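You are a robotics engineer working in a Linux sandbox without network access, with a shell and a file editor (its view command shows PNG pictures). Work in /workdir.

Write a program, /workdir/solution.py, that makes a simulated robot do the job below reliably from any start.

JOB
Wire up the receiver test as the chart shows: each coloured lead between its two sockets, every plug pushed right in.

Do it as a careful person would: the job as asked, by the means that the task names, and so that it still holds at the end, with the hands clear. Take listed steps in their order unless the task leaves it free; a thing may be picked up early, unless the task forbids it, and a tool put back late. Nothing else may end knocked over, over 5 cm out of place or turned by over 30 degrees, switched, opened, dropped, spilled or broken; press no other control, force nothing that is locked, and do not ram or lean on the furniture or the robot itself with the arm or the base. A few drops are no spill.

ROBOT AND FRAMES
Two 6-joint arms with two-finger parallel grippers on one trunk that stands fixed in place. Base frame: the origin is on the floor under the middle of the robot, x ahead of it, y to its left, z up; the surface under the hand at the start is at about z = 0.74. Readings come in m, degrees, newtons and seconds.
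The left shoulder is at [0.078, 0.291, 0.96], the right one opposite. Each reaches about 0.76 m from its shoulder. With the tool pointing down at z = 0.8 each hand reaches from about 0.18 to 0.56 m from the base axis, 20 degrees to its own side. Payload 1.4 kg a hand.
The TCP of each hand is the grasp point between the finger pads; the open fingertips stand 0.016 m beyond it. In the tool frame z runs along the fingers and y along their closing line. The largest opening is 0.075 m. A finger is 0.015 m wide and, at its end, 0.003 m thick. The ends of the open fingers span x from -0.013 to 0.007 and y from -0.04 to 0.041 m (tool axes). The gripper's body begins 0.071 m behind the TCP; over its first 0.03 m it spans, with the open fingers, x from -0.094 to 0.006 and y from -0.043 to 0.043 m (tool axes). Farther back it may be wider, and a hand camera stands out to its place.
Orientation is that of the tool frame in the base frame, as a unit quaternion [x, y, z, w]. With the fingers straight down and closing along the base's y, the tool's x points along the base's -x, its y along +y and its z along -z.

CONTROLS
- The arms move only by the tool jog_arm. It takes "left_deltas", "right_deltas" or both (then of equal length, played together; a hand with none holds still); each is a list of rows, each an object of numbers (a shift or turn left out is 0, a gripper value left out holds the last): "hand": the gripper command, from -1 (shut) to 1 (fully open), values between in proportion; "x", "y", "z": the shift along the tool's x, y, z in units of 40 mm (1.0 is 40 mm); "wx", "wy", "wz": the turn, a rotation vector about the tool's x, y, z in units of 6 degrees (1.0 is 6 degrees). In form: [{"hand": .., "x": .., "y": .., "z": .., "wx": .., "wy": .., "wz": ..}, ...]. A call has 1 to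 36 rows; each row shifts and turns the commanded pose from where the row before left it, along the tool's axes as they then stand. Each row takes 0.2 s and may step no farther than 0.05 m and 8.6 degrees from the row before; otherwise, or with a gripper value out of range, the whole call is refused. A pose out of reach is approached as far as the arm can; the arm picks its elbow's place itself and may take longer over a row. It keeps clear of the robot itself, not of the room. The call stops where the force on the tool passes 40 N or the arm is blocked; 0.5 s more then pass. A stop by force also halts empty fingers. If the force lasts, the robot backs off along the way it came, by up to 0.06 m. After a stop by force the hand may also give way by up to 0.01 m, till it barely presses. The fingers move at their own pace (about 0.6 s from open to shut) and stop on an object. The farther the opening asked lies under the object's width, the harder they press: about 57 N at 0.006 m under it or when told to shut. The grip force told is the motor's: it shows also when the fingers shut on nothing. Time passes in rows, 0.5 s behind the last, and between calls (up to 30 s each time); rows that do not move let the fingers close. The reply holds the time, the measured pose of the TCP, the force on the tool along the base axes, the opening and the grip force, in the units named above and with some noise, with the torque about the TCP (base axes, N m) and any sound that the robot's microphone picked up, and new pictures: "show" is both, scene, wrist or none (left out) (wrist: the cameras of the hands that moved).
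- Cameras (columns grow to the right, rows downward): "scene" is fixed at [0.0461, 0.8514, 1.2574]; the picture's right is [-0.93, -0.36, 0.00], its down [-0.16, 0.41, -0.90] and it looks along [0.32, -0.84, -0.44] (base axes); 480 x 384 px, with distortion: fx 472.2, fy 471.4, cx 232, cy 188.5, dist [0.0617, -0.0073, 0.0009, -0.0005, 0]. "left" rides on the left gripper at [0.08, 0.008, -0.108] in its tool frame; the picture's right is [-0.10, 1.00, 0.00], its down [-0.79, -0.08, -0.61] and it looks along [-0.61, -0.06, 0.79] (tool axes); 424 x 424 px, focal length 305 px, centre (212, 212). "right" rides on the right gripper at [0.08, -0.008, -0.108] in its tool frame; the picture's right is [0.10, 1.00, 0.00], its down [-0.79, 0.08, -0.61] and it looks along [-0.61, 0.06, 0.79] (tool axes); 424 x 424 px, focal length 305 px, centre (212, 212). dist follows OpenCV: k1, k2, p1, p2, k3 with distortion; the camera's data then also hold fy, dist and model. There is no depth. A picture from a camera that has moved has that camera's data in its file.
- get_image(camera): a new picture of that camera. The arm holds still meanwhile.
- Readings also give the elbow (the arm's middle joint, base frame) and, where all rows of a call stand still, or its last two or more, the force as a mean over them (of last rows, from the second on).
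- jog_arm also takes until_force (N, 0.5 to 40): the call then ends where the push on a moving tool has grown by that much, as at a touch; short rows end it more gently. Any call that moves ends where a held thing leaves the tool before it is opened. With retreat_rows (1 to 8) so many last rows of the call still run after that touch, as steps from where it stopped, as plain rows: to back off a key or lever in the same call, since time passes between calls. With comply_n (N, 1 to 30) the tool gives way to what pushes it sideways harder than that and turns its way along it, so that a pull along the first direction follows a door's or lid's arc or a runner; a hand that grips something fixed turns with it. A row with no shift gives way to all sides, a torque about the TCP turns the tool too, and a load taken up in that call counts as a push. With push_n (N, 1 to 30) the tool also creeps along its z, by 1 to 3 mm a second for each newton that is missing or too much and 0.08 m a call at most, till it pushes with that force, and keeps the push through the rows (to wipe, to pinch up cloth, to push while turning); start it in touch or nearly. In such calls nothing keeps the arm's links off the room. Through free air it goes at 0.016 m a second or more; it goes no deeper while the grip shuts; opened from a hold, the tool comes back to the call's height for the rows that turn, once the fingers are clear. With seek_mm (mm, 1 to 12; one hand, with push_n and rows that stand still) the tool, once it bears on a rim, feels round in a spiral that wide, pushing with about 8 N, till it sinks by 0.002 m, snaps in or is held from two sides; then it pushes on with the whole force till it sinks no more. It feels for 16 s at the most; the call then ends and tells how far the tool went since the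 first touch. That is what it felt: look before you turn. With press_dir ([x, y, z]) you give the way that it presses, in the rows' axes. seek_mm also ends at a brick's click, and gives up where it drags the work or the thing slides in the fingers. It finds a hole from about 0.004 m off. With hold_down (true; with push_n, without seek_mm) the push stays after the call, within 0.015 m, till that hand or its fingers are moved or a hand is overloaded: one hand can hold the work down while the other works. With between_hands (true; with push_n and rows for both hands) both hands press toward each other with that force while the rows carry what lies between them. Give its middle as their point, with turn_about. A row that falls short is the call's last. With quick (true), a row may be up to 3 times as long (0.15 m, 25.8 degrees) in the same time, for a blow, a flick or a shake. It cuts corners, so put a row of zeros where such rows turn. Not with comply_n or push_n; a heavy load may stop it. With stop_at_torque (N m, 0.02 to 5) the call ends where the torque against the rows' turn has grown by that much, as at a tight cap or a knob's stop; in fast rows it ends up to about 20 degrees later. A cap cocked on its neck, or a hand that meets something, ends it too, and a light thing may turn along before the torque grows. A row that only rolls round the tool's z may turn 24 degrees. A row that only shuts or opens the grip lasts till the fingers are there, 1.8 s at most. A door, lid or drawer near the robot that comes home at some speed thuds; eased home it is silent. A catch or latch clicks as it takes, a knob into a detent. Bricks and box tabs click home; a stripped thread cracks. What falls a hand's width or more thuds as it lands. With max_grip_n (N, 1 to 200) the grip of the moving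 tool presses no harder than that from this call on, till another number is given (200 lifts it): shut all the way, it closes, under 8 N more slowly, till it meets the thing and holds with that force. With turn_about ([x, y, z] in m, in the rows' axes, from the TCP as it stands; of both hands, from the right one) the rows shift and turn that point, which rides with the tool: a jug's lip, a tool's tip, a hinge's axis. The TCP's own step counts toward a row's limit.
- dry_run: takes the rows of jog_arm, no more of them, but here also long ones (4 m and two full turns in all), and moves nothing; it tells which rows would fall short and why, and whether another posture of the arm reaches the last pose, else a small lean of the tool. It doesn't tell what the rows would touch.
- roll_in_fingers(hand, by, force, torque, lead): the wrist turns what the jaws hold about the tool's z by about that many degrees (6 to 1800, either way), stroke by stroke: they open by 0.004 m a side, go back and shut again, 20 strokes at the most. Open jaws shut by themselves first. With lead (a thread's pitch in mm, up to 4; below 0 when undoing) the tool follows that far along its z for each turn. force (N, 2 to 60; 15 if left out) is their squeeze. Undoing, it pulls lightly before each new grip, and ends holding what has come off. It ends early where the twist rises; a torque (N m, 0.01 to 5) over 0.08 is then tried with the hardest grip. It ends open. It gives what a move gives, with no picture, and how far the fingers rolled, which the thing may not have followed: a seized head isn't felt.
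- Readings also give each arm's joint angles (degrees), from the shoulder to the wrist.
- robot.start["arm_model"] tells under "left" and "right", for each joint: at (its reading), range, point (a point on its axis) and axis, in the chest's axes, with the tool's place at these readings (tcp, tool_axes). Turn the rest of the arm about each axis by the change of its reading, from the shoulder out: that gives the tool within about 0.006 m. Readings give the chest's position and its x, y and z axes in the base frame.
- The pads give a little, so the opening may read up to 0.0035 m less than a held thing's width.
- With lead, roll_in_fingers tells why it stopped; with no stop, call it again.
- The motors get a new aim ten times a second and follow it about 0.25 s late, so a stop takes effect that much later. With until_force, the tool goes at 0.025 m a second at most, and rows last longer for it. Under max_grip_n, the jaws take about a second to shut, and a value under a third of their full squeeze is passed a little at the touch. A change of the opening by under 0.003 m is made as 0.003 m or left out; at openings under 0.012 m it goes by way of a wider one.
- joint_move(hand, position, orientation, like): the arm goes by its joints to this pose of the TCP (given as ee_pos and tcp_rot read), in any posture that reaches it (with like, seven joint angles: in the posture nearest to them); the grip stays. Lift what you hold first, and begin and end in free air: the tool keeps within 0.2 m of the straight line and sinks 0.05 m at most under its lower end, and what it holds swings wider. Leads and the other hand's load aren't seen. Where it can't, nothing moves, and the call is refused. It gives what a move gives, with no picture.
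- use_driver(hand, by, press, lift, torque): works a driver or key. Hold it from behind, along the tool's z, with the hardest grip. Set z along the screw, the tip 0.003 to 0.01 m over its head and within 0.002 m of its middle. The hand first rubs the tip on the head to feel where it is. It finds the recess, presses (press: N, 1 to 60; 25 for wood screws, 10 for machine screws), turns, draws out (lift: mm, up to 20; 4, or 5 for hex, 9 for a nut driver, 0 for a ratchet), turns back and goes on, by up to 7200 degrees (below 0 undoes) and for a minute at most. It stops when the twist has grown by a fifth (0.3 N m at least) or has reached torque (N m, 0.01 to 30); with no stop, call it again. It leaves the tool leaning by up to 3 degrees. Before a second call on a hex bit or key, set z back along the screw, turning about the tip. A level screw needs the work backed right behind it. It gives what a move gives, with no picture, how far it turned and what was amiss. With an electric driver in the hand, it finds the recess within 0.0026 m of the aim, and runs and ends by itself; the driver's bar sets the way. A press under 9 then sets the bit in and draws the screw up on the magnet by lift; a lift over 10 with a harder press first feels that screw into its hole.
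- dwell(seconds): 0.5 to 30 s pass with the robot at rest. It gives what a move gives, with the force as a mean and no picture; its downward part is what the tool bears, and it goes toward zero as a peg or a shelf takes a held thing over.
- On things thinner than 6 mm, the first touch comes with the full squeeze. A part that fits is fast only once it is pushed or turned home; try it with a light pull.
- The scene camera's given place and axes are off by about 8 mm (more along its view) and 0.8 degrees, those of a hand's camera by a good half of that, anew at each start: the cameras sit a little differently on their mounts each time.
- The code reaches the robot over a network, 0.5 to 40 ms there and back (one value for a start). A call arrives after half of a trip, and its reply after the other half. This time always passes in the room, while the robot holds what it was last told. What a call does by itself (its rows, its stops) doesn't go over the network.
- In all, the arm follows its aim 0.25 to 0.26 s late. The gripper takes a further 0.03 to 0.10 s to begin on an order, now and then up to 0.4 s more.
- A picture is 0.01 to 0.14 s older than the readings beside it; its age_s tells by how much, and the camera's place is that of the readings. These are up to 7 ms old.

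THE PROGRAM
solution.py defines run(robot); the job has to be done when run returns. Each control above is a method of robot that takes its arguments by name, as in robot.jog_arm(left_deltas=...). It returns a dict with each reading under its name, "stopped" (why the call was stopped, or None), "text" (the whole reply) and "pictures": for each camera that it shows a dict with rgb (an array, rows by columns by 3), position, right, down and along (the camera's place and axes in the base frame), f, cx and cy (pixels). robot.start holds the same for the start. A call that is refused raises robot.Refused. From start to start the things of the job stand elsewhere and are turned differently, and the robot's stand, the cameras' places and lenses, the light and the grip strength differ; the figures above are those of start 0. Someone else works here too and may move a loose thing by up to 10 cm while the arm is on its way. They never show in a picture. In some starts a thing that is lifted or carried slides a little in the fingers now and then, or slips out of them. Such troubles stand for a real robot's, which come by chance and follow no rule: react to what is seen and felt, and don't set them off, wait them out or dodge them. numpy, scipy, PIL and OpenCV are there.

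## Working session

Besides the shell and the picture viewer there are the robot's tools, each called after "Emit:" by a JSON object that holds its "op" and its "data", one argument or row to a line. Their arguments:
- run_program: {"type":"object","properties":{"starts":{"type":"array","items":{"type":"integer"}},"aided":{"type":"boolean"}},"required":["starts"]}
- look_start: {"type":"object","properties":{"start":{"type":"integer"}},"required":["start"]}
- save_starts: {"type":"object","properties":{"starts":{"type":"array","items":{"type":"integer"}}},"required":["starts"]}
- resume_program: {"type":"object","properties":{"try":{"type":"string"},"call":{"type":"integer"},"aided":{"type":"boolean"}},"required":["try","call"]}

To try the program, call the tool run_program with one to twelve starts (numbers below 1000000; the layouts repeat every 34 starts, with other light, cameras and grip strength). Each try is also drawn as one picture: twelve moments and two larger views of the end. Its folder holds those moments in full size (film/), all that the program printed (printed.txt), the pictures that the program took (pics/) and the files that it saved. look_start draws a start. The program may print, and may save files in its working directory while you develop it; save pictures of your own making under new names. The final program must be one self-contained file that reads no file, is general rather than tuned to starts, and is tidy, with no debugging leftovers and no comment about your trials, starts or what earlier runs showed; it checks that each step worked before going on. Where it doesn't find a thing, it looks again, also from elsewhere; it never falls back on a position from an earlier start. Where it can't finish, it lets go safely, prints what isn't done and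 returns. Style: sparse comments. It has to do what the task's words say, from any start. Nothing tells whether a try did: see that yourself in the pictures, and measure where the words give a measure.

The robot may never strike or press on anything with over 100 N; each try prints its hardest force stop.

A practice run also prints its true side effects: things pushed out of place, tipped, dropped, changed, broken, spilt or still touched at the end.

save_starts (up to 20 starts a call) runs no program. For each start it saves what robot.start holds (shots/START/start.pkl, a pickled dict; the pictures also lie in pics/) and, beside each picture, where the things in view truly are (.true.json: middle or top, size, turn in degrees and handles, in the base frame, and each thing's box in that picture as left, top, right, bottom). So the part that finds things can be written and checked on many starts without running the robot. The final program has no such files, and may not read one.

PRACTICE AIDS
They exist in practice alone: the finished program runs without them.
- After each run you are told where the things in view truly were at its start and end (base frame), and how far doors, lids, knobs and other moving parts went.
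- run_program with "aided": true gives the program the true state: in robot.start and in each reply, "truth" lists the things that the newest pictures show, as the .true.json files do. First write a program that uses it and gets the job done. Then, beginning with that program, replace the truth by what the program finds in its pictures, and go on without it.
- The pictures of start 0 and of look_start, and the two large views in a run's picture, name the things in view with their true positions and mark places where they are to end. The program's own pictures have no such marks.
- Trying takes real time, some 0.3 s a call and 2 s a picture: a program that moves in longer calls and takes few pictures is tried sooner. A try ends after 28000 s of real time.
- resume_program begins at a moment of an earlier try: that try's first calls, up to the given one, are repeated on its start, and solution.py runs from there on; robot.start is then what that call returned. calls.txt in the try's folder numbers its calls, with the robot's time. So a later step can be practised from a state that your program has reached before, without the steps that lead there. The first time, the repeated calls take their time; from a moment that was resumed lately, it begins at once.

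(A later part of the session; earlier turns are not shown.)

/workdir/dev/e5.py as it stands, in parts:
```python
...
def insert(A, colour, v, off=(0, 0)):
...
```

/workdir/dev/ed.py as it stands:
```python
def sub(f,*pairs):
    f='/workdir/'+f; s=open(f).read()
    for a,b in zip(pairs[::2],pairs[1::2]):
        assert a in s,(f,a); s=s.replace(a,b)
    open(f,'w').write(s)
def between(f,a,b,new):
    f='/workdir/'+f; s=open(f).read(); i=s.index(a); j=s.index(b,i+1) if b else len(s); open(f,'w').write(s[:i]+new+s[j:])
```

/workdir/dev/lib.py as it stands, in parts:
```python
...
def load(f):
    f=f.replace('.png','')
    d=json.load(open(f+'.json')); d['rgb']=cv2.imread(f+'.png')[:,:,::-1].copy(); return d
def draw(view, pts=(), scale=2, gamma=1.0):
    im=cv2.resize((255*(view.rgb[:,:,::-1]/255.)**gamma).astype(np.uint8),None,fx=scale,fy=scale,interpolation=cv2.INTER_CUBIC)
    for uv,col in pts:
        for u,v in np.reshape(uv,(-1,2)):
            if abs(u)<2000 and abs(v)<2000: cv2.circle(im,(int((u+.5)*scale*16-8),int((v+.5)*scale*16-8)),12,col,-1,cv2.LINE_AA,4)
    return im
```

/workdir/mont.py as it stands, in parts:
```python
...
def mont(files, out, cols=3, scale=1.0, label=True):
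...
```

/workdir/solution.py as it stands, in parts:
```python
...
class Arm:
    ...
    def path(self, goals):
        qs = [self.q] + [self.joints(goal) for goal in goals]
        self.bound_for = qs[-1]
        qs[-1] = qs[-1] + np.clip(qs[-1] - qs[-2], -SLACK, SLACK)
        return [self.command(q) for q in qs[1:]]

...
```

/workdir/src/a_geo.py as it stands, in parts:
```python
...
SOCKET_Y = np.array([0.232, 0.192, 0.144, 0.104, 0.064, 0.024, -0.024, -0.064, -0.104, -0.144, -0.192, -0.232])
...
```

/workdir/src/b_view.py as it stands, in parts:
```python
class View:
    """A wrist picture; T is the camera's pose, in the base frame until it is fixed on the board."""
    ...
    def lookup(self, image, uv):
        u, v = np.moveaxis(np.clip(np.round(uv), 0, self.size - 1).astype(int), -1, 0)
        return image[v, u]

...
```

```bash
cd /workdir && cat build.py dev/trace.py dev/sm.sh dev/lg.sh dev/show.py dev/ed.py; dev/sm.sh '021_start3' 2>/dev/null
```

```text
import sys, glob, re
s=''.join(open(f).read() for f in sorted(glob.glob('/workdir/src/[a-y]_*.py')))
if sys.argv[1]=='final':
    s=''.join(l for l in s.splitlines(True) if not l.lstrip().startswith('trace('))
else:
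    res=repr(open(sys.argv[2],'rb').read()) if len(sys.argv)>2 else 'None'
    s+='\nMAX_STEPS = %s\nRESUME = %s\n'%(sys.argv[1],res)+open('/workdir/dev/trace.py').read()
compile(s,'solution.py','exec'); open('/workdir/solution.py','w').write(s)


import os, pickle, time, traceback
np.set_printoptions(precision=4, suppress=True, linewidth=200)
_T = dict(f=open('log.txt', 'w'), n=0, robot=None, t=0, calls=0, truth=[], t0=time.time(), steps=0)
def trace(*a, view=None, truth=None, draw=None, bench=None):
    a = list(a)
    if view is not None:
        _T['n'] += 1; view.n = _T['n']; os.makedirs('views', exist_ok=True); a.append('#%d' % view.n)
        pickle.dump(dict(f=view.f, rgb=cv2.imencode('.png', view.rgb)[1], T=view.T, tool=getattr(view, 'tool', None), gap=view.gap, truth=_T['truth']), open('views/%03d.pkl' % view.n, 'wb'))
    if draw is not None:
        pickle.dump(draw[1], open('views/%03d.T' % draw[0].n, 'wb'))
    if truth is not None and _T['truth'] and _T.get('B') is not None:
        arm, colour, T = truth
        c = [(place(inv(_T['B']), t['centre']), t) for t in _T['truth'] if t['name'].startswith(colour + ' banana')]
        if c:
            p, t = min(c, key=lambda c: np.linalg.norm(c[0] - T[:3, 3])); a += ['| true-est', np.round((p - T[:3, 3]) * 1000, 1), t.get('tilt')]
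    if bench is not None:
        _T['steps'] += 1
        pickle.dump(dict(seated=bench.seated, home=bench.home, wiring=bench.wiring, arms=[{k: getattr(m, k) for k in ('board', 'offsets', 'error', 'mount', 'spread', 'sag', 'drift', 'aim')} for m in bench.arms], start=_T['start'], B=_T.get('B')), open('state%02d.pkl' % _T['steps'], 'wb'))
        a.append(_T['steps'])
        if _T['steps'] > MAX_STEPS: raise KeyboardInterrupt
    print('%4d %6.1f' % (_T['calls'], _T['t']), *a, file=_T['f'], flush=True)
class _Robot:
    def __init__(s, r): s.r = r; s.start = dict(r.start); s.Refused = r.Refused
    def __getattr__(s, k):
        def f(**kw):
            r = getattr(s.r, k)(**kw); _T['calls'] += 1; _T['t'] = r.get('time', _T['t'])
            if r.get('truth'): _T['truth'] = r['truth']
            if r.get('stopped'): trace('STOPPED', r['stopped'])
            for l in r['text'].split('\n'):
                if l.startswith('heard') or (k != 'dry_run' and 'reach' in l): trace('TEXT', l)
            return r
        return f
def _board(T):
    V0 = dict(red=(.304, .246), yellow=(.194, .136), black=(.084, .026), blue=(-.026, -.084), green=(-.136, -.194), white=(-.246, -.304)); P, V = [], []
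    for c, v in V0.items():
        t = sorted({tuple(t['centre']) for t in T if t['name'] == c + ' banana plug'}, key=lambda t: -t[1])
        if len(t) == 2: P += t; V += v
    if len(P) < 4: return None
    a = np.polyfit(V, np.array(P)[:, :2], 1); u = a[0] / np.linalg.norm(a[0]); n = np.array([u[1], -u[0]])
    return pose(np.r_[a[1] + 0.063 * n, 0.749], turn('z', np.degrees(np.arctan2(n[1], n[0]))))
_run = run
def run(robot):
    r = _Robot(robot)
    if 'arm_model' not in r.start and RESUME:
        S = pickle.loads(RESUME); r.start.update(S['start']); _T['B'] = S['B']
        def restore(b):
            b.seated, b.wiring, b.home = S['seated'], S['wiring'], S['home']
            for m, d in zip(b.arms, S['arms']): m.__dict__.update(d)
        Bench.find_board = restore; Bench.read_chart = lambda b: None
    else:
        _T['B'] = _board(r.start.get('truth') or [])
    _T['start'] = {k: r.start[k] for k in ('arm_model', 'chest position', 'chest axes')}
    try: _run(r)
    except KeyboardInterrupt: print('step limit')
    except Exception: trace(traceback.format_exc()); print(traceback.format_exc()[-500:])
    if _T['truth'] and _T.get('B') is not None: trace('FINAL', *['%s%s' % (t['name'][:3], np.round(place(inv(_T['B']), t['centre']) * 1000).astype(int).tolist()) for t in _T['truth'] if 'banana' in t['name']])
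    trace('END real %.0f s' % (time.time() - _T['t0']))
#!/bin/bash
# one line per step: dev/sm.sh '021_*'
for d in /workdir/runs/$1; do echo "== $(basename $d)"; python3 - $d/log.txt "${2:-0}" <<'P'
import sys,re
out=[]; cur=''; n=0
for l in open(sys.argv[1]):
    w=l.split()
    if len(w)<3: continue
    k=w[2]; r=' '.join(w[3:])
    if k=='STEP': out.append(cur); cur='%s@%s'%(w[3],w[0])
    elif k in('SHIFT','SEAT','AGAIN'): cur+=' '+k+' '+re.sub(r'[\[\].]','',r).replace('left','L').replace('right','R').replace('  ',' ')
    elif k=='gripped': cur+=' g(%s)'%','.join(str(round(float(x))) for x in re.search(r'\[(.*?)\]',r)[1].split()[::2])
    elif k=='held':
        m=[float(x) for x in re.search(r'\[(.*?)\]',r)[1].split()]; t=re.search(r'true-est \[(.*?)\] (\S+)',r)
        if max(map(abs,m))>1 or (t and max(abs(float(x)) for x in t[1].split())>2.5): cur+=' HELD%s%s'%(m[::2],t and t[1]+'/'+t[2])
    elif k=='tip': cur+=' t%d'%round(float(re.search(r'\[(.*?)\]',r)[1].split()[0]))
    elif k=='push': cur+=' P'
    elif k=='inspect': cur+=' i%s'%re.search(r'\[(.*?)\]',r)[1].split()[0]
    elif k=='TEXT': cur+=' snap' if 'snap' in r else ' <'+r[:28]+'>'
    elif k in('SETBACK','STOPPED','BLOCKED'): cur+=' '+k+' '+r[:75]
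    elif k=='look' and w[4]=='False': cur+=' nofix'+w[-1]
    elif k=='survey': cur+=' s'+(str(len(w[4:])//2) if w[3]=='False' else '?')
    elif k=='END' or k=='Traceback': cur+='\n'+' '.join(w)
out.append(cur)
if sys.argv[2]=='1': out=[o for o in out if re.search('SETBACK|STOPPED|BLOCKED|AGAIN|HELD|nofix|<|END|Trace| s\S+ s|(t-?\d+ .*){4}|P.*P',o)]
print('\n'.join(out))
P
done
#!/bin/bash
# compact log: dev/lg.sh 018_start8 [from regex]
grep -v -e ' dry ' -e ' both None' -e ' look .* True' -e ' settle' -e ' lag ' -e ' refit' -e 'move .* None' /workdir/runs/$1/log.txt | sed -n "/${2:-.}/,\$p" | cut -c1-${3:-200} | tr -s ' '
# python3 dev/show.py run out cols scale n n n ... [crop=u0,v0,u1,v1] [g=gamma]
import sys; sys.path.insert(0,'/workdir/dev')
from lib import *
def getview(run,n):
    d=pickle.load(open('%s/views/%03d.pkl'%(run,n),'rb'))
    rgb=cv2.imdecode(d['rgb'],1)
    f=glob.glob(run+'/pics/*_left.json')+glob.glob(run+'/pics/*_right.json')
    j=json.load(open(f[0]))
    v=View(dict(rgb=rgb,f=d.get('f',j['f']),cx=j['cx'],cy=j['cy'],position=d['T'][:3,3],right=d['T'][:3,0],down=d['T'][:3,1],along=d['T'][:3,2]))
    v.tool,v.gap,v.truth=d['tool'],d['gap'],d['truth']
    if v.tool is not None: v.hidden=finger_mask(v,v.tool,v.gap)
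    p='%s/views/%03d.T'%(run,n)
    v.plug=pickle.load(open(p,'rb')) if os.path.exists(p) else None
    return v
if __name__=='__main__':
    run=glob.glob('/workdir/runs/'+sys.argv[1])[0]; out=sys.argv[2]; cols=int(sys.argv[3]); sc=float(sys.argv[4])
    kw=dict(a.split('=') for a in sys.argv[5:] if '=' in a); ims=[]
    for n in [int(a) for a in sys.argv[5:] if '=' not in a]:
        v=getview(run,n); pts=[]
        if v.tool is not None and 'bare' not in kw:
            pts=[(v.project(PANEL[0]),(0,255,0)),(v.project(place(v.tool,finger_edges(v.gap)[0])),(255,255,0))]
        if v.plug is not None and 'bare' not in kw:
            pts+=[(v.project(plug_outline(v,v.plug)[0]),(255,0,255)),(v.project(place(v.plug,[[PIN_TIP,0,0]])),(0,0,255))]
        im=draw(v,pts,sc,float(kw.get('g',0.7)))
        if 'crop' in kw:
            u0,v0,u1,v1=[int(int(c)*sc) for c in kw['crop'].split(',')]; im=im[v0:v1,u0:u1]
        im=im[::-1,::-1].copy(); cv2.putText(im,str(n),(4,16),0,.55,(0,255,255),2); ims.append(im)
    while len(ims)%cols: ims.append(np.zeros_like(ims[0]))
    cv2.imwrite('/workdir/v/'+out,np.vstack([np.hstack(ims[i:i+cols]) for i in range(0,len(ims),cols)]))
def sub(f,*pairs):
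    f='/workdir/'+f; s=open(f).read()
    for a,b in zip(pairs[::2],pairs[1::2]):
        assert a in s,(f,a); s=s.replace(a,b)
    open(f,'w').write(s)
def between(f,a,b,new):
    f='/workdir/'+f; s=open(f).read(); i=s.index(a); j=s.index(b,i+1) if b else len(s); open(f,'w').write(s[:i]+new+s[j:])
== 021_start3
 s12
1@4 SHIFT black -63 84 -40 112 L 0 g(-2,-1) s12
2@22 SHIFT black -61 30 -62 88 L 0 g(0,-2) s12
3@36 SHIFT blue -63 -84 -40 -112 R 0 g(-1,0) s12
4@50 SHIFT blue -60 -30 -62 -88 R 0 g(-2,-2) s? s12
5@68 SEAT yellow -62 135 1 4 L g(-1,-2) t6 P snap i-12.8 s11
6@82 SEAT yellow -57 188 41 6 L g(0,0) t-2 t5 P snap i-14.6 s10
7@96 SEAT green -63 -137 0 7 L g(-2,-1) t4 P snap i-13.2 s9
8@111 SEAT green -58 -188 -41 5 R g(0,0) t-2 t5 P snap i-13.1 s8
9@126 SEAT black -45 113 -6 1 L g(1,0) t3 P snap i-15.2 s7
10@139 SEAT black -57 95 -30 2 L g(2,-1) t4 P snap i-14.1 s6
11@153 SHIFT white -64 -246 -62 -246 R 0 g(-2,-1) s6
12@175 SHIFT white -64 -245 -62 -245 R 0 g(0,-3) HELD[-0.0, -2.4]None s6
13@194 SEAT white -63 -245 0 9 R g(0,-2) t3 P snap i-13.1 s5
14@208 SEAT white -58 -295 -47 10 R nofix#103 g(-1,-1) t7 P snap i-13.5 s? s4
15@224 SEAT red -64 246 0 0 L g(0,0) t-2 t2 t-2 t0 t2 P snap <left hand out of reach, appr> i-12.4 s3
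16@241 SEAT red -60 303 22 3 L BLOCKED [ 4.4 -2. 9.7] BLOCKED [ 2.9 -0.3 7.6] nofix#127 g(0,2) t-1 t5 P t9 P STOPPED stopped in row 9 (left hand): the arm was blocked; the commanded pose is no t8 i-15.8 s2
17@263 AGAIN 3 L BLOCKED [ 6.8 -4.3 4.7] g(0,-2) t13 P t14 P t15 P t16 i-16.4 s2
18@285 AGAIN 3 L g(0,-1) t13 P t14 P snap i-12.7 s2
19@299 SEAT blue -44 -112 6 11 R g(1,-1) t0 t8 P snap i-12.1 s1
20@315 SEAT blue -56 -101 40 8 R g(-2,-2) t10 P t12 P snap i-12.3
330 441.2 END real 825 s
```

```bash
cd /workdir && ls runs/021_start3 runs/021_start3/film runs/016_start* | head -80; cat dev/lib.py; cat mont.py
```

```text
runs/016_start1:
calls.txt
data.pkl
film
film.png
pics
printed.txt
solution.py

runs/016_start12:
calls.txt
data.pkl
film
film.png
pics
printed.txt
solution.py

runs/016_start14:
calls.txt
data.pkl
film
film.png
pics
printed.txt
solution.py

runs/016_start18:
calls.txt
data.pkl
film
film.png
pics
printed.txt
solution.py

runs/016_start21:
calls.txt
data.pkl
film
film.png
pics
printed.txt
solution.py

runs/016_start25:
calls.txt
data.pkl
film
film.png
pics
printed.txt
solution.py

runs/016_start3:
calls.txt
data.pkl
film
film.png
pics
printed.txt
solution.py

runs/016_start30:
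calls.txt
data.pkl
film
film.png
pics
printed.txt
solution.py

runs/016_start33:
calls.txt
data.pkl
film
film.png
pics
printed.txt
solution.py
import json, pickle, glob, sys, os
sys.path.insert(0,'/workdir')
from mont import mont
for f in sorted(glob.glob('/workdir/src/[a-y]_*.py')): exec(compile(open(f).read(), f, 'exec'))
np.set_printoptions(precision=4, suppress=True, linewidth=170)
def load(f):
    f=f.replace('.png','')
    d=json.load(open(f+'.json')); d['rgb']=cv2.imread(f+'.png')[:,:,::-1].copy(); return d
def draw(view, pts=(), scale=2, gamma=1.0):
    im=cv2.resize((255*(view.rgb[:,:,::-1]/255.)**gamma).astype(np.uint8),None,fx=scale,fy=scale,interpolation=cv2.INTER_CUBIC)
    for uv,col in pts:
        for u,v in np.reshape(uv,(-1,2)):
            if abs(u)<2000 and abs(v)<2000: cv2.circle(im,(int((u+.5)*scale*16-8),int((v+.5)*scale*16-8)),12,col,-1,cv2.LINE_AA,4)
    return im
import sys, cv2, numpy as np
def mont(files, out, cols=3, scale=1.0, label=True):
    ims=[]
    for f in files:
        im=cv2.imread(f) if isinstance(f,str) else f.copy()
        im=cv2.resize(im,None,fx=scale,fy=scale,interpolation=cv2.INTER_CUBIC)
        if label and isinstance(f,str): cv2.putText(im,f[-32:],(3,12),0,0.4,(0,255,255),1)
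        ims.append(im)
    H=max(i.shape[0] for i in ims); W=max(i.shape[1] for i in ims)
    rows=(len(ims)+cols-1)//cols
    M=np.zeros((H*rows,W*cols,3),np.uint8)
    for k,i in enumerate(ims):
        M[k//cols*H:k//cols*H+i.shape[0],k%cols*W:k%cols*W+i.shape[1]]=i
    cv2.imwrite(out,M)
if __name__=='__main__':
    mont(sys.argv[4:],sys.argv[1],int(sys.argv[2]),float(sys.argv[3]))
```

View /workdir/runs/021_start3/film.png

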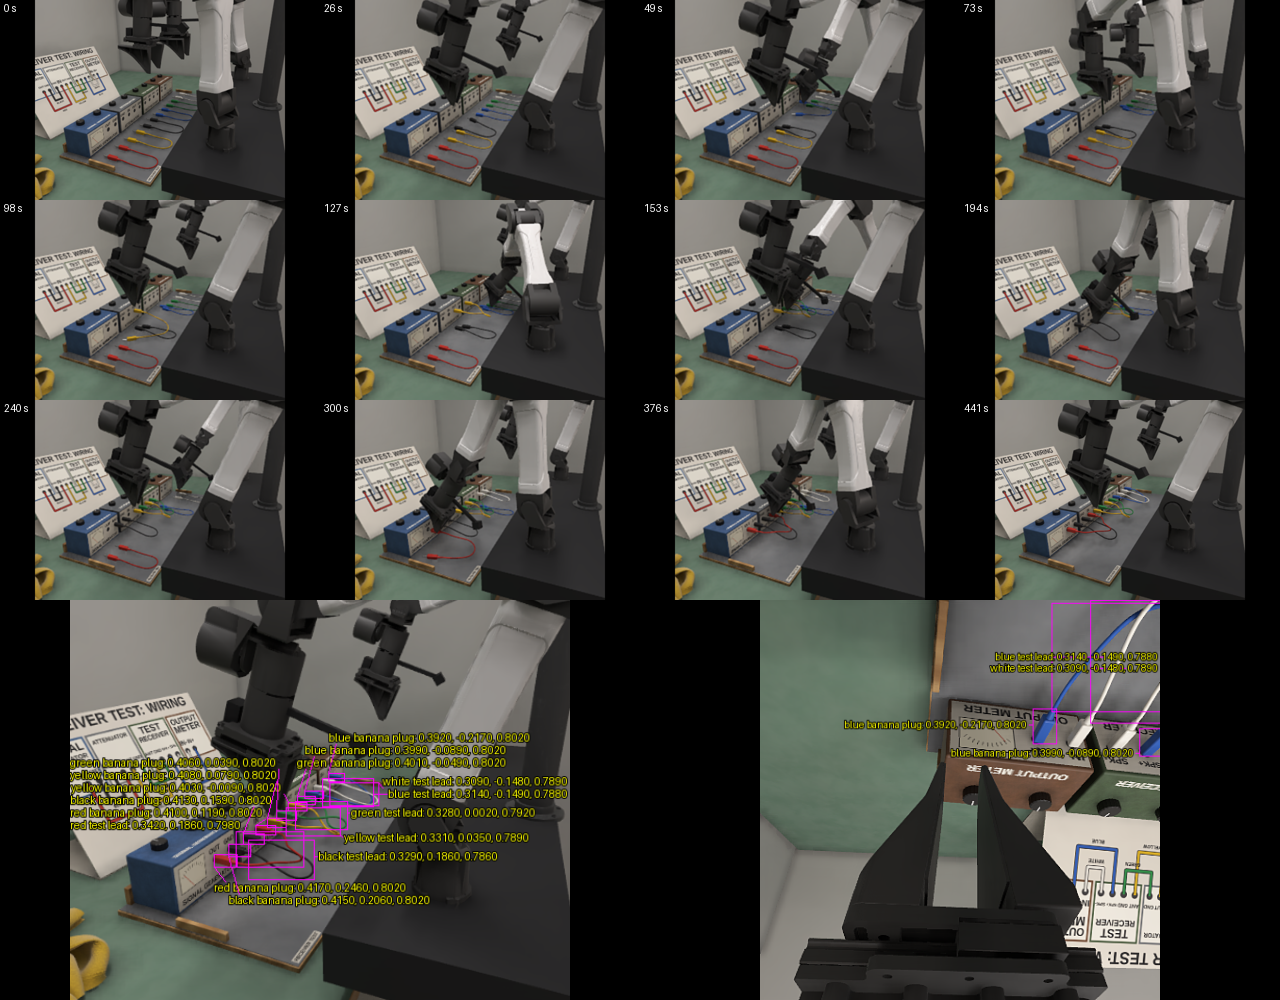

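```bash
cd /workdir && python3 - <<'P'
import sys; sys.path.insert(0,'dev')
from lib import *
d=pickle.load(open('runs/016_start1/data.pkl','rb'))
print(type(d), len(d))
for e in d[:40] if isinstance(d,list) else d: 
    print({k:(type(v).__name__ if not isinstance(v,str) else v) for k,v in e.items()} if isinstance(e,dict) else (e if isinstance(e,str) else [type(x).__name__ if not isinstance(x,str) else x for x in e]))
P
grep -n "chart" runs/016_start1/solution.py | head
```

```text
<class 'dict'> 5
O
yaw
out
model
chest
66:    both('chart', W(-0.04, 0.1, 0.2), W(-0.04, -0.1, 0.2), 55, yaw)
```

```bash
cd /workdir && python3 - <<'P'
import sys; sys.path.insert(0,'dev')
from lib import *
d=pickle.load(open('runs/016_start1/data.pkl','rb'))
for e in d['out']: print({k:(type(v).__name__ if not isinstance(v,str) else v) for k,v in e.items()} if isinstance(e,dict) else [type(x).__name__ if not isinstance(x,str) else x for x in e])
P
sed -n 1,90p runs/016_start1/solution.py; ls runs/016_start1/pics
```

```text
{'tag': 'far', 'side': 'left', 'pic': 'dict', 'r': 'dict'}
{'tag': 'far', 'side': 'right', 'pic': 'dict', 'r': 'dict'}
{'tag': 'chart', 'side': 'left', 'pic': 'dict', 'r': 'dict'}
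{'tag': 'chart', 'side': 'right', 'pic': 'dict', 'r': 'dict'}
{'tag': 'survey', 'side': 'left', 'pic': 'dict', 'r': 'dict'}
{'tag': 'survey', 'side': 'right', 'pic': 'dict', 'r': 'dict'}
{'tag': 'pre1', 'side': 'left', 'pic': 'dict', 'r': 'dict'}
{'tag': 'pre1', 'side': 'right', 'pic': 'dict', 'r': 'dict'}
{'tag': 'pre2', 'side': 'left', 'pic': 'dict', 'r': 'dict'}
{'tag': 'pre2', 'side': 'right', 'pic': 'dict', 'r': 'dict'}
import pickle, time
import numpy as np, cv2
from scipy.spatial.transform import Rotation as Rot
np.set_printoptions(precision=4, suppress=True, linewidth=160)

def tool_rot(pitch, yaw=0.0):
    return (Rot.from_euler('z', yaw, degrees=True) * Rot.from_euler('y', 180 - pitch, degrees=True)).as_matrix()

class Arm:
    def __init__(s, robot, side):
        s.robot, s.side = robot, side
        s.take(robot.start)
        s.cp, s.cR = s.p.copy(), s.R.copy()
        s.n = 0
    def take(s, r):
        s.r = r
        s.p = np.array(r[s.side + '_ee_pos']); s.R = Rot.from_quat(r[s.side + '_tcp_rot']).as_matrix()
        s.F = np.array(r[s.side + '_contact_force']); s.gap = r[s.side + '_finger_gap']
    def rows(s, p, R, step=0.03, turn=6.0, hand=None):
        d = p - s.cp; w = Rot.from_matrix(s.cR.T @ R).as_rotvec()
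        n = max(1, int(np.ceil(max(np.linalg.norm(d) / step, np.degrees(np.linalg.norm(w)) / turn))))
        out = []; Rk = s.cR
        for k in range(n):
            t = Rk.T @ d / n / 0.04; u = np.degrees(w / n) / 6
            row = dict(zip(('x', 'y', 'z', 'wx', 'wy', 'wz'), map(float, (*t, *u))))
            if hand is not None: row['hand'] = hand
            out.append(row); Rk = Rk @ Rot.from_rotvec(w / n).as_matrix()
        return out
    def jog(s, rows, **kw):
        r = s.robot.jog_arm(**{s.side + '_deltas': rows}, **kw); s.take(r); return r
    def go(s, p, R=None, step=0.03, hand=None, still=0, **kw):
        p = np.array(p, float); R = s.cR if R is None else R
        t0 = time.time()
        r = s.jog(s.rows(p, R, step, hand=hand) + [{}] * still, **kw)
        s.cp, s.cR = p, R
        print(s.side, 't', r['time'], 'cmd', p, 'err', (s.p - p) * 1000, 'rot', np.degrees(Rot.from_matrix(s.R @ R.T).as_rotvec()).round(1), 'F', s.F, 'gap', s.gap, r['stopped'], 'real %.1f' % (time.time() - t0))
        return r
    def shot(s, name):
        r = s.robot.get_image(camera=s.side)
        pickle.dump(r, open(f'{s.side}_{name}.pkl', 'wb'))
        return r
V0 = dict(red=(.304, .246), yellow=(.194, .136), black=(.084, .026), blue=(-.026, -.084), green=(-.136, -.194), white=(-.246, -.304))
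def truth_board(T):
    P, V = [], []
    for c, v in V0.items():
        t = sorted({tuple(t['centre']) for t in T if t['name'] == c + ' banana plug'}, key=lambda t: -t[1])
        if len(t) == 2: P += t; V += v
    a = np.polyfit(V, np.array(P)[:, :2], 1); u = a[0] / np.linalg.norm(a[0]); n = np.array([u[1], -u[0]])
    return np.r_[a[1] + 0.062 * n, 0.75], np.degrees(np.arctan2(n[1], n[0]))
def run(robot):
    L, Rr = Arm(robot, 'left'), Arm(robot, 'right'); out = []; T = list(robot.start['truth'])
    def both(tag, pl, pr, pitch, yaw=0, hand=1, shoot=True):
        R = tool_rot(pitch, yaw)
        a, b = L.rows(np.array(pl), R, 0.04, 8, hand), Rr.rows(np.array(pr), R, 0.04, 8, hand); n = max(len(a), len(b))
        r = robot.jog_arm(left_deltas=a + [{}] * (n - len(a)), right_deltas=b + [{}] * (n - len(b)))
        for A, p in ((L, pl), (Rr, pr)):
            A.take(r); A.cp, A.cR = np.array(p), R
            if r['stopped'] or A.side + ' hand out of reach' in r['text']: A.cp, A.cR = A.p, A.R; print(tag, A.side, 'short')
            if shoot:
                g = robot.get_image(camera=A.side); T.extend(g['truth'])
                out.append(dict(tag=tag, side=A.side, pic=g['pictures'][A.side], r={k: v for k, v in r.items() if k != 'pictures'}))
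    both('up', [*L.p[:2], max(L.p[2], 0.98)], [*Rr.p[:2], max(Rr.p[2], 0.98)], 0, shoot=False)
    both('far', [0.31, 0.13, 0.94], [0.31, -0.13, 0.94], 42)
    O, yaw = truth_board(T); B = Rot.from_euler('z', yaw, degrees=True).as_matrix()
    W = lambda x, y, z: O + B @ [x, y, z]
    both('chart', W(-0.04, 0.1, 0.2), W(-0.04, -0.1, 0.2), 55, yaw)
    both('survey', W(-0.11, 0.15, 0.16), W(-0.11, -0.15, 0.16), 0, yaw, -0.4)
    x = max(-0.09, 0.335 - O[0])
    both('pre1', W(x, 0.084, 0.065), W(x, -0.246, 0.065), 38, yaw, -0.4)
    both('pre2', W(x, 0.304, 0.095), W(x, -0.136, 0.095), 38, yaw, -0.4)
    pickle.dump(dict(O=O, yaw=yaw, out=out, model=robot.start['arm_model'], chest=[robot.start['chest position'], robot.start['chest axes']]), open('data.pkl', 'wb'))
000_left.json
000_left.png
000_right.json
000_right.png
000_scene.json
000_scene.png
003_left.json
003_left.png
004_right.json
004_right.png
006_left.json
006_left.png
007_right.json
007_right.png
010_left.json
010_left.png
011_right.json
011_right.png
013_left.json
013_left.png
014_right.json
014_right.png
016_left.json
016_left.png
017_right.json
017_right.png
```

```bash
cd /workdir && python3 - <<'P'
import sys; sys.path.insert(0,'dev')
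from lib import *
ims=[]
for s in (1,25,18):
    d=pickle.load(open('runs/016_start%d/data.pkl'%s,'rb'))
    for e in d['out']:
        if e['tag']=='chart': ims.append(np.array(e['pic']['rgb'])[::-1,::-1,::-1].copy())
mont([ims[i] for i in (0,2,4,1,3,5)],'v/chart.png',3,1.2)
P
```

```text
(no output)
```

View /workdir/v/chart.png

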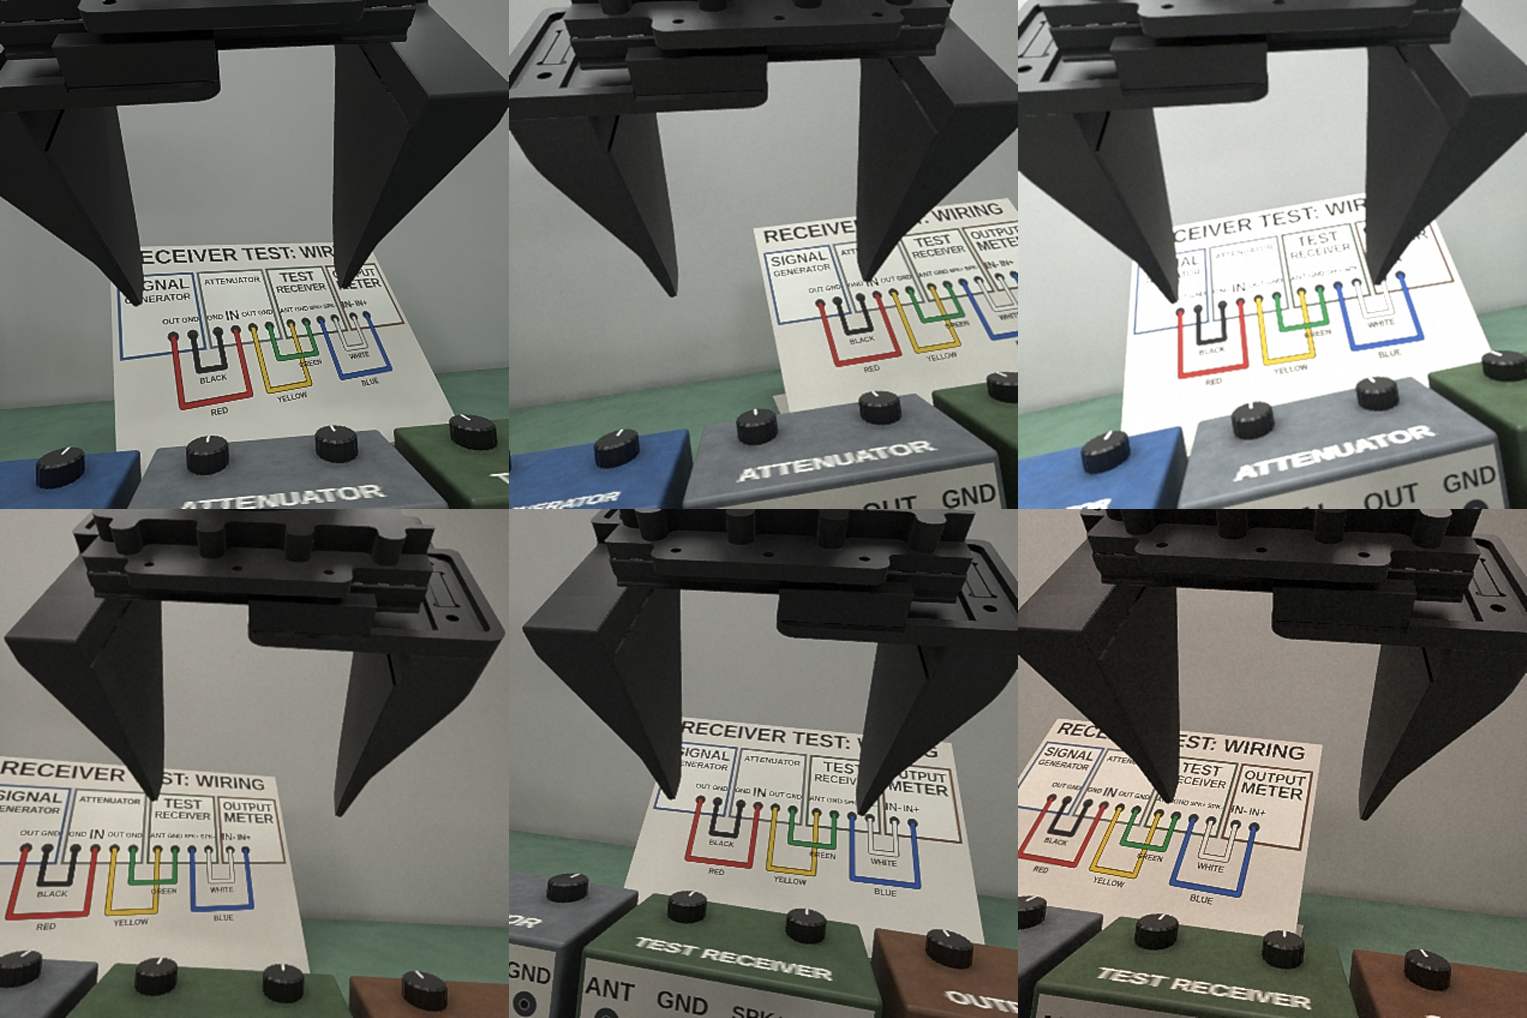

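```bash
cd /workdir && cat > src/e_chart.py <<'P'


def chart_dots(ink):
    """The row of twelve dots on the chart, spaced like the sockets and seen in perspective; or None."""
    fine = cv2.GaussianBlur(ink, (0, 0), 2.2)
    (yy, yx), (_, xx) = (np.gradient(g) for g in np.gradient(fine))
    dot = np.sqrt(np.maximum(xx * yy - yx ** 2, 0)) * (xx < 0)
    spots = np.argwhere((dot == cv2.dilate(dot, np.ones((7, 7)))) & (dot > 0.015))[:, ::-1]
    first, last = np.array([(a, b) for a, b in itertools.permutations(spots, 2)
                            if a[0] - b[0] > max(90, 2.5 * abs(a[1] - b[1]))]).reshape(-1, 2, 2).transpose(1, 0, 2)
    near, best = np.minimum(cv2.dilate(dot, np.ones((3, 3))), 0.035), (0, None)
    t = (SOCKET_Y[0] - SOCKET_Y) / np.ptp(SOCKET_Y)
    for lean in np.exp(np.linspace(-0.5, 0.5, 41)) if len(first) else ():
        rows = first[:, None] + (last - first)[:, None] * (lean * t / (1 - t + lean * t))[:, None]
        u, v = np.moveaxis(np.round(rows).astype(int), -1, 0)
        gaps = np.round((rows[:, 1:] + rows[:, :-1]) / 2).astype(int)
        score = near[v, u].mean(1) + near[v, u].min(1) - 0.05 * fine[gaps[..., 1], gaps[..., 0]].mean(1)
        best = max(best, (score.max(), rows[score.argmax()]), key=lambda b: b[0])
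    return best


def chart_ink(view):
    paper = cv2.morphologyEx(view.smooth, cv2.MORPH_CLOSE, np.ones((21, 21)))
    shade = view.smooth / paper
    bright = paper.mean(-1) > 0.7 * np.percentile(paper.mean(-1), 97)
    return shade, (1 - shade.mean(-1)) * bright
P
cat > dev/t23.py <<'P'
import sys; sys.path.insert(0,'dev')
from lib import *
import time
ims=[]
for f in sorted(glob.glob('runs/016_start*/data.pkl')):
    d=pickle.load(open(f,'rb'))
    for e in d['out']:
        if e['tag']=='chart':
            v=View(e['pic']); t=time.time()
            shade,ink=chart_ink(v); s,row=chart_dots(ink.astype(np.float32))
            print(f[9:16],e['side'],round(s,4),round(time.time()-t,2))
            im=draw(v,[(row,(0,255,0))] if row is not None else [],2)[::-1,::-1]
            ims.append(im[330:700].copy())
mont(ims,'v/chart.png',3,0.75)
P
python3 dev/t23.py
```

```text
start1/ left 0.0515 0.04
start1/ right 0.0464 0.03
start12 left 0.046 0.03
start12 right 0.0524 0.04
start14 left 0.0497 0.03
start14 right 0.0482 0.04
start18 left 0.0403 0.02
start18 right 0.0526 0.03
start21 left 0.0361 0.04
start21 right 0.0314 0.03
start25 left 0.0496 0.02
start25 right 0.0375 0.03
start3/ left 0.0511 0.05
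start3/ right 0.0306 0.03
start30 left 0.0265 0.03
start30 right 0.0488 0.02
start33 left 0.0528 0.03
start33 right 0.0489 0.03
start5/ left 0.0496 0.02
start5/ right 0.0449 0.03
start7/ left 0.0511 0.03
start7/ right 0.0494 0.03
start9/ left 0.0089 0.02
start9/ right 0.0127 0.03
```

View /workdir/v/chart.png

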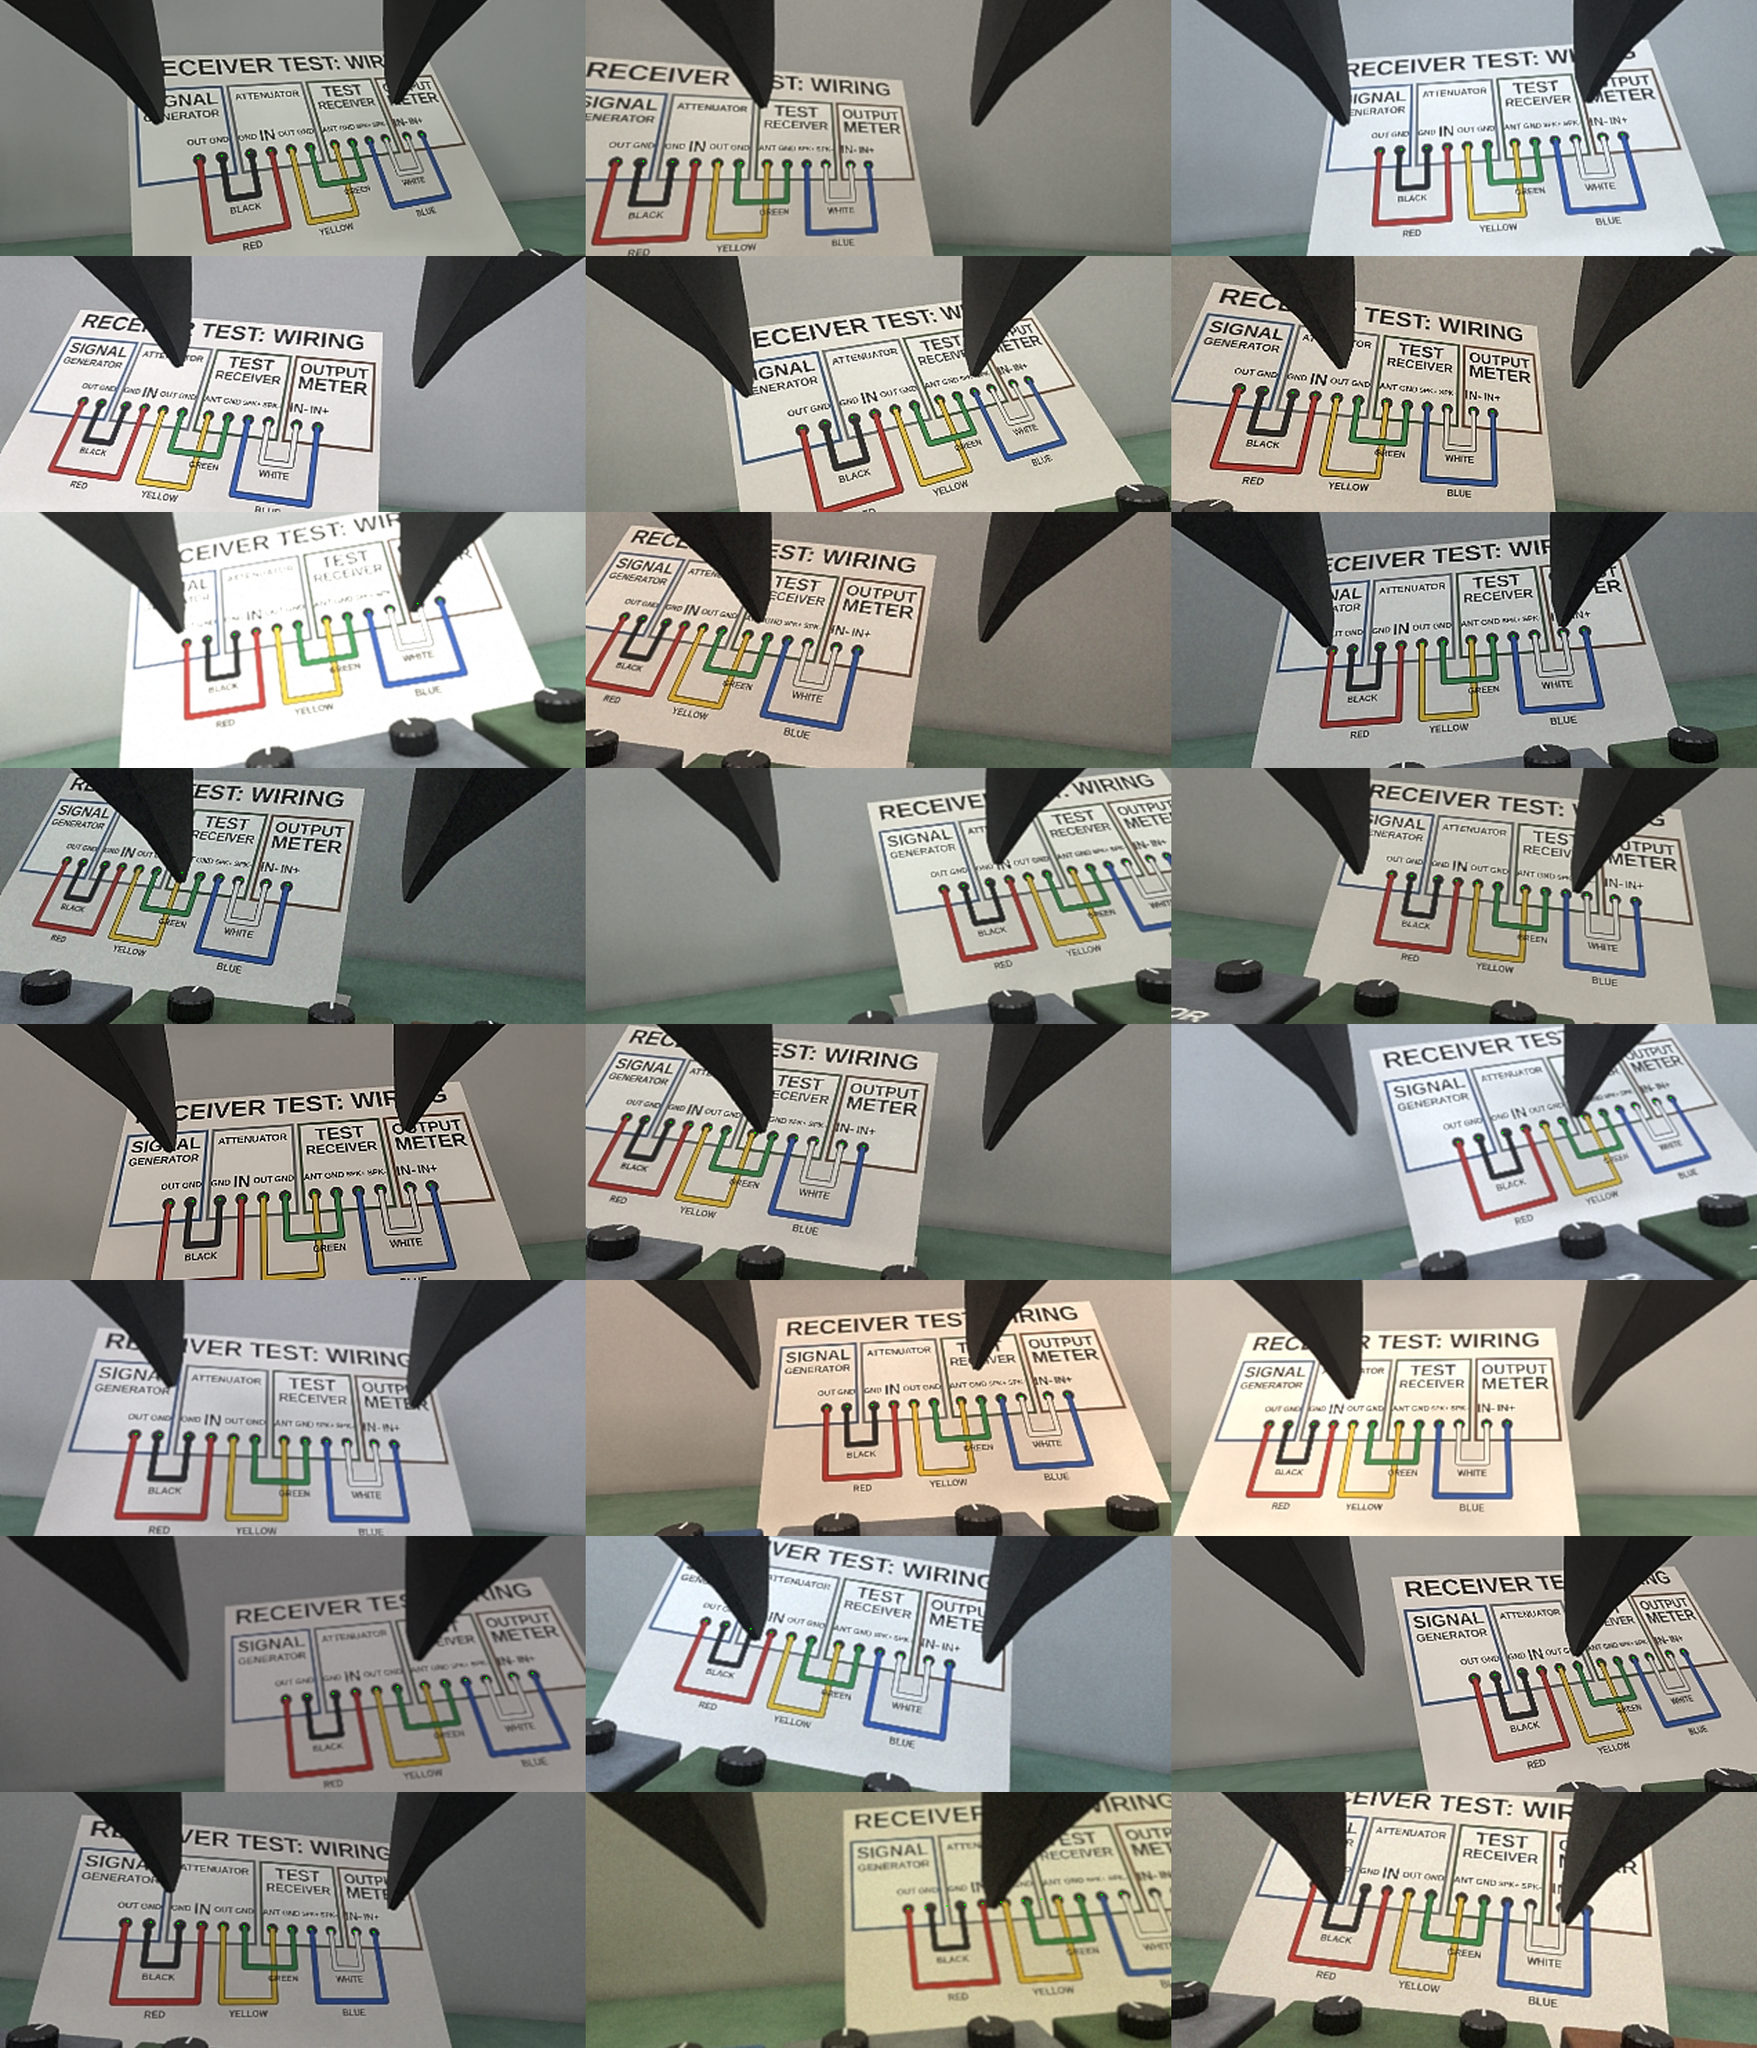

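```bash
cd /workdir && cat > src/e_chart.py <<'P'


def chart_dots(ink):
    """The chart's row of twelve dots, spaced like the sockets and seen in perspective; or None."""
    ink = cv2.GaussianBlur(ink, (0, 0), 2.2)
    (yy, yx), (_, xx) = (np.gradient(g) for g in np.gradient(ink))
    dot = np.sqrt(np.maximum(xx * yy - yx ** 2, 0)) * (xx < 0)
    spots = np.argwhere((dot == cv2.dilate(dot, np.ones((7, 7)))) & (dot > 0.013))[:, ::-1]
    ends = np.array([(a, b) for a, b in itertools.permutations(spots, 2) if a[0] - b[0] > max(90, 2.5 * abs(a[1] - b[1]))])
    if not len(ends):
        return None
    t, lean = (SOCKET_Y[0] - SOCKET_Y) / np.ptp(SOCKET_Y), np.exp(np.linspace(-0.5, 0.5, 41))[:, None]
    t = (lean * t / (1 - t + lean * t))[..., None]
    rows = np.round(ends[:, 0, None, None] * (1 - t) + ends[:, 1, None, None] * t).astype(int).reshape(-1, 12, 2)
    gaps = (rows[:, 1:] + rows[:, :-1]) // 2
    found = np.minimum(cv2.dilate(dot, np.ones((3, 3))), 0.035)[rows[..., 1], rows[..., 0]]
    score = found.mean(1) + found.min(1) - 0.05 * ink[gaps[..., 1], gaps[..., 0]].mean(1)
    return rows[score.argmax()] if score.max() > 0.02 else None


def chart_strokes(view):
    paper = cv2.morphologyEx(view.smooth, cv2.MORPH_CLOSE, np.ones((21, 21)))
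    shade, light = view.smooth / paper, paper.mean(-1)
    dots = chart_dots((1 - shade.mean(-1)) * (light > 0.7 * np.percentile(light, 97)))
    if dots is None:
        return None
    u, v = (dots[0] - dots[-1]) / 11
    rays = np.array([[[v + slant * u, slant * v - u]] for slant in np.linspace(-0.6, 0.6, 13)]) * np.linspace(0.4, 1.2, 9)[:, None]
    shades = np.median(view.lookup(shade, dots[:, None, None] + rays), 2)
    return shades[np.arange(12), shades.min(-1).argmin(1)]
P
cat > dev/t23.py <<'P'
import sys; sys.path.insert(0,'dev')
from lib import *
names='red black black red yellow green yellow green blue white white blue'.split()
F={}
for f in sorted(glob.glob('runs/016_start*/data.pkl')):
    d=pickle.load(open(f,'rb'))
    for e in d['out']:
        v=View(e['pic']); s=chart_strokes(v)
        if s is not None:
            print(f[9:16],e['tag'],e['side'],end='; ')
            for n,x in zip(names,s): F.setdefault(n,[]).append(x)
print()
for n,x in F.items():
    x=np.array(x); print(n,np.median(x,0),x.min(0),x.max(0))
P
python3 dev/t23.py
```

```text
start1/ chart left; start1/ chart right; start1/ pre1 left; start12 chart left; start12 chart right; start14 far right; start14 chart left; start14 chart right; start14 pre1 left; start18 far right; start18 chart left; start18 chart right; start21 chart left; start21 chart right; start25 chart left; start25 chart right; start25 survey right; start3/ chart left; start3/ chart right; start30 chart left; start30 chart right; start33 chart left; start33 chart right; start5/ chart left; start5/ chart right; start7/ chart left; start7/ chart right; 
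red [0.7237 0.3301 0.3206] [0.295  0.292  0.2735] [0.8683 0.7863 0.7857]
black [0.2654 0.2672 0.2774] [0.2383 0.2362 0.2442] [0.8595 0.7174 0.7305]
yellow [0.8457 0.7343 0.3861] [0.3539 0.3607 0.3291] [0.9568 0.8803 0.7395]
green [0.3359 0.5895 0.4097] [0.3023 0.3067 0.3011] [0.832  0.723  0.7141]
blue [0.3184 0.4357 0.7086] [0.2834 0.2882 0.2848] [0.8551 0.847  0.8381]
white [0.7657 0.7487 0.7415] [0.415  0.4146 0.4046] [0.9322 0.9333 0.9248]
```

```bash
cd /workdir && python3 - <<'P'
import sys; sys.path.insert(0,'dev')
from ed import *
between('src/e_chart.py','def chart_strokes',None,'''def chart_wiring(view):
    """The two sockets of each lead, from the colours of the lines that leave the chart's dots; or None."""
    paper = cv2.morphologyEx(view.smooth, cv2.MORPH_CLOSE, np.ones((21, 21)))
    shade, light = view.smooth / paper, paper.mean(-1)
    dots = chart_dots((1 - shade.mean(-1)) * (light > 0.7 * np.percentile(light, 97)))
    if dots is None:
        return None
    u, v = (dots[0] - dots[-1]) / 11
    slants = np.array([[[v + slant * u, slant * v - u]] for slant in np.linspace(-0.6, 0.6, 13)])
    rays = np.median(view.lookup(shade, dots[:, None, None] + slants * np.linspace(0.4, 1.2, 9)[:, None]), 2)
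    miss = rays[np.arange(12), rays.min(-1).argmin(1), None] - list(INKS.values())
    inks = np.linalg.norm(miss - 0.5 * miss.mean(-1, keepdims=True), axis=-1).argmin(1)
    wiring = {colour: tuple(np.flatnonzero(inks == k).tolist()) for k, colour in enumerate(INKS)}
    return wiring if all(len(sockets) == 2 for sockets in wiring.values()) else None
''')
sub('src/a_geo.py','LYING =','''INKS = {'red': (0.72, 0.33, 0.32), 'black': (0.27, 0.27, 0.27), 'yellow': (0.85, 0.73, 0.39),
        'green': (0.34, 0.59, 0.41), 'blue': (0.32, 0.44, 0.71), 'white': (0.75, 0.75, 0.75)}
LYING =''')
P
cat > dev/t23.py <<'P'
import sys; sys.path.insert(0,'dev')
from lib import *
W=dict(red=(0, 3), black=(1, 2), yellow=(4, 6), green=(5, 7), blue=(8, 11), white=(9, 10))
for f in sorted(glob.glob('runs/016_start*/data.pkl')):
    d=pickle.load(open(f,'rb'))
    print(f[9:16],[ (e['tag'], None if (w:=chart_wiring(View(e['pic']))) is None else w==W) for e in d['out'] if e['tag']=='chart' or chart_wiring(View(e['pic']))])
P
python3 dev/t23.py
```

```text
start1/ [('chart', True), ('chart', True)]
start12 [('chart', True), ('chart', True)]
start14 [('far', True), ('chart', True), ('chart', True)]
start18 [('chart', True), ('chart', True)]
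start21 [('chart', True), ('chart', None)]
start25 [('chart', None), ('chart', True)]
start3/ [('chart', True), ('chart', True)]
start30 [('chart', True), ('chart', True)]
start33 [('chart', True), ('chart', True)]
start5/ [('chart', True), ('chart', True)]
start7/ [('chart', True), ('chart', True)]
start9/ [('chart', None), ('chart', None)]
```

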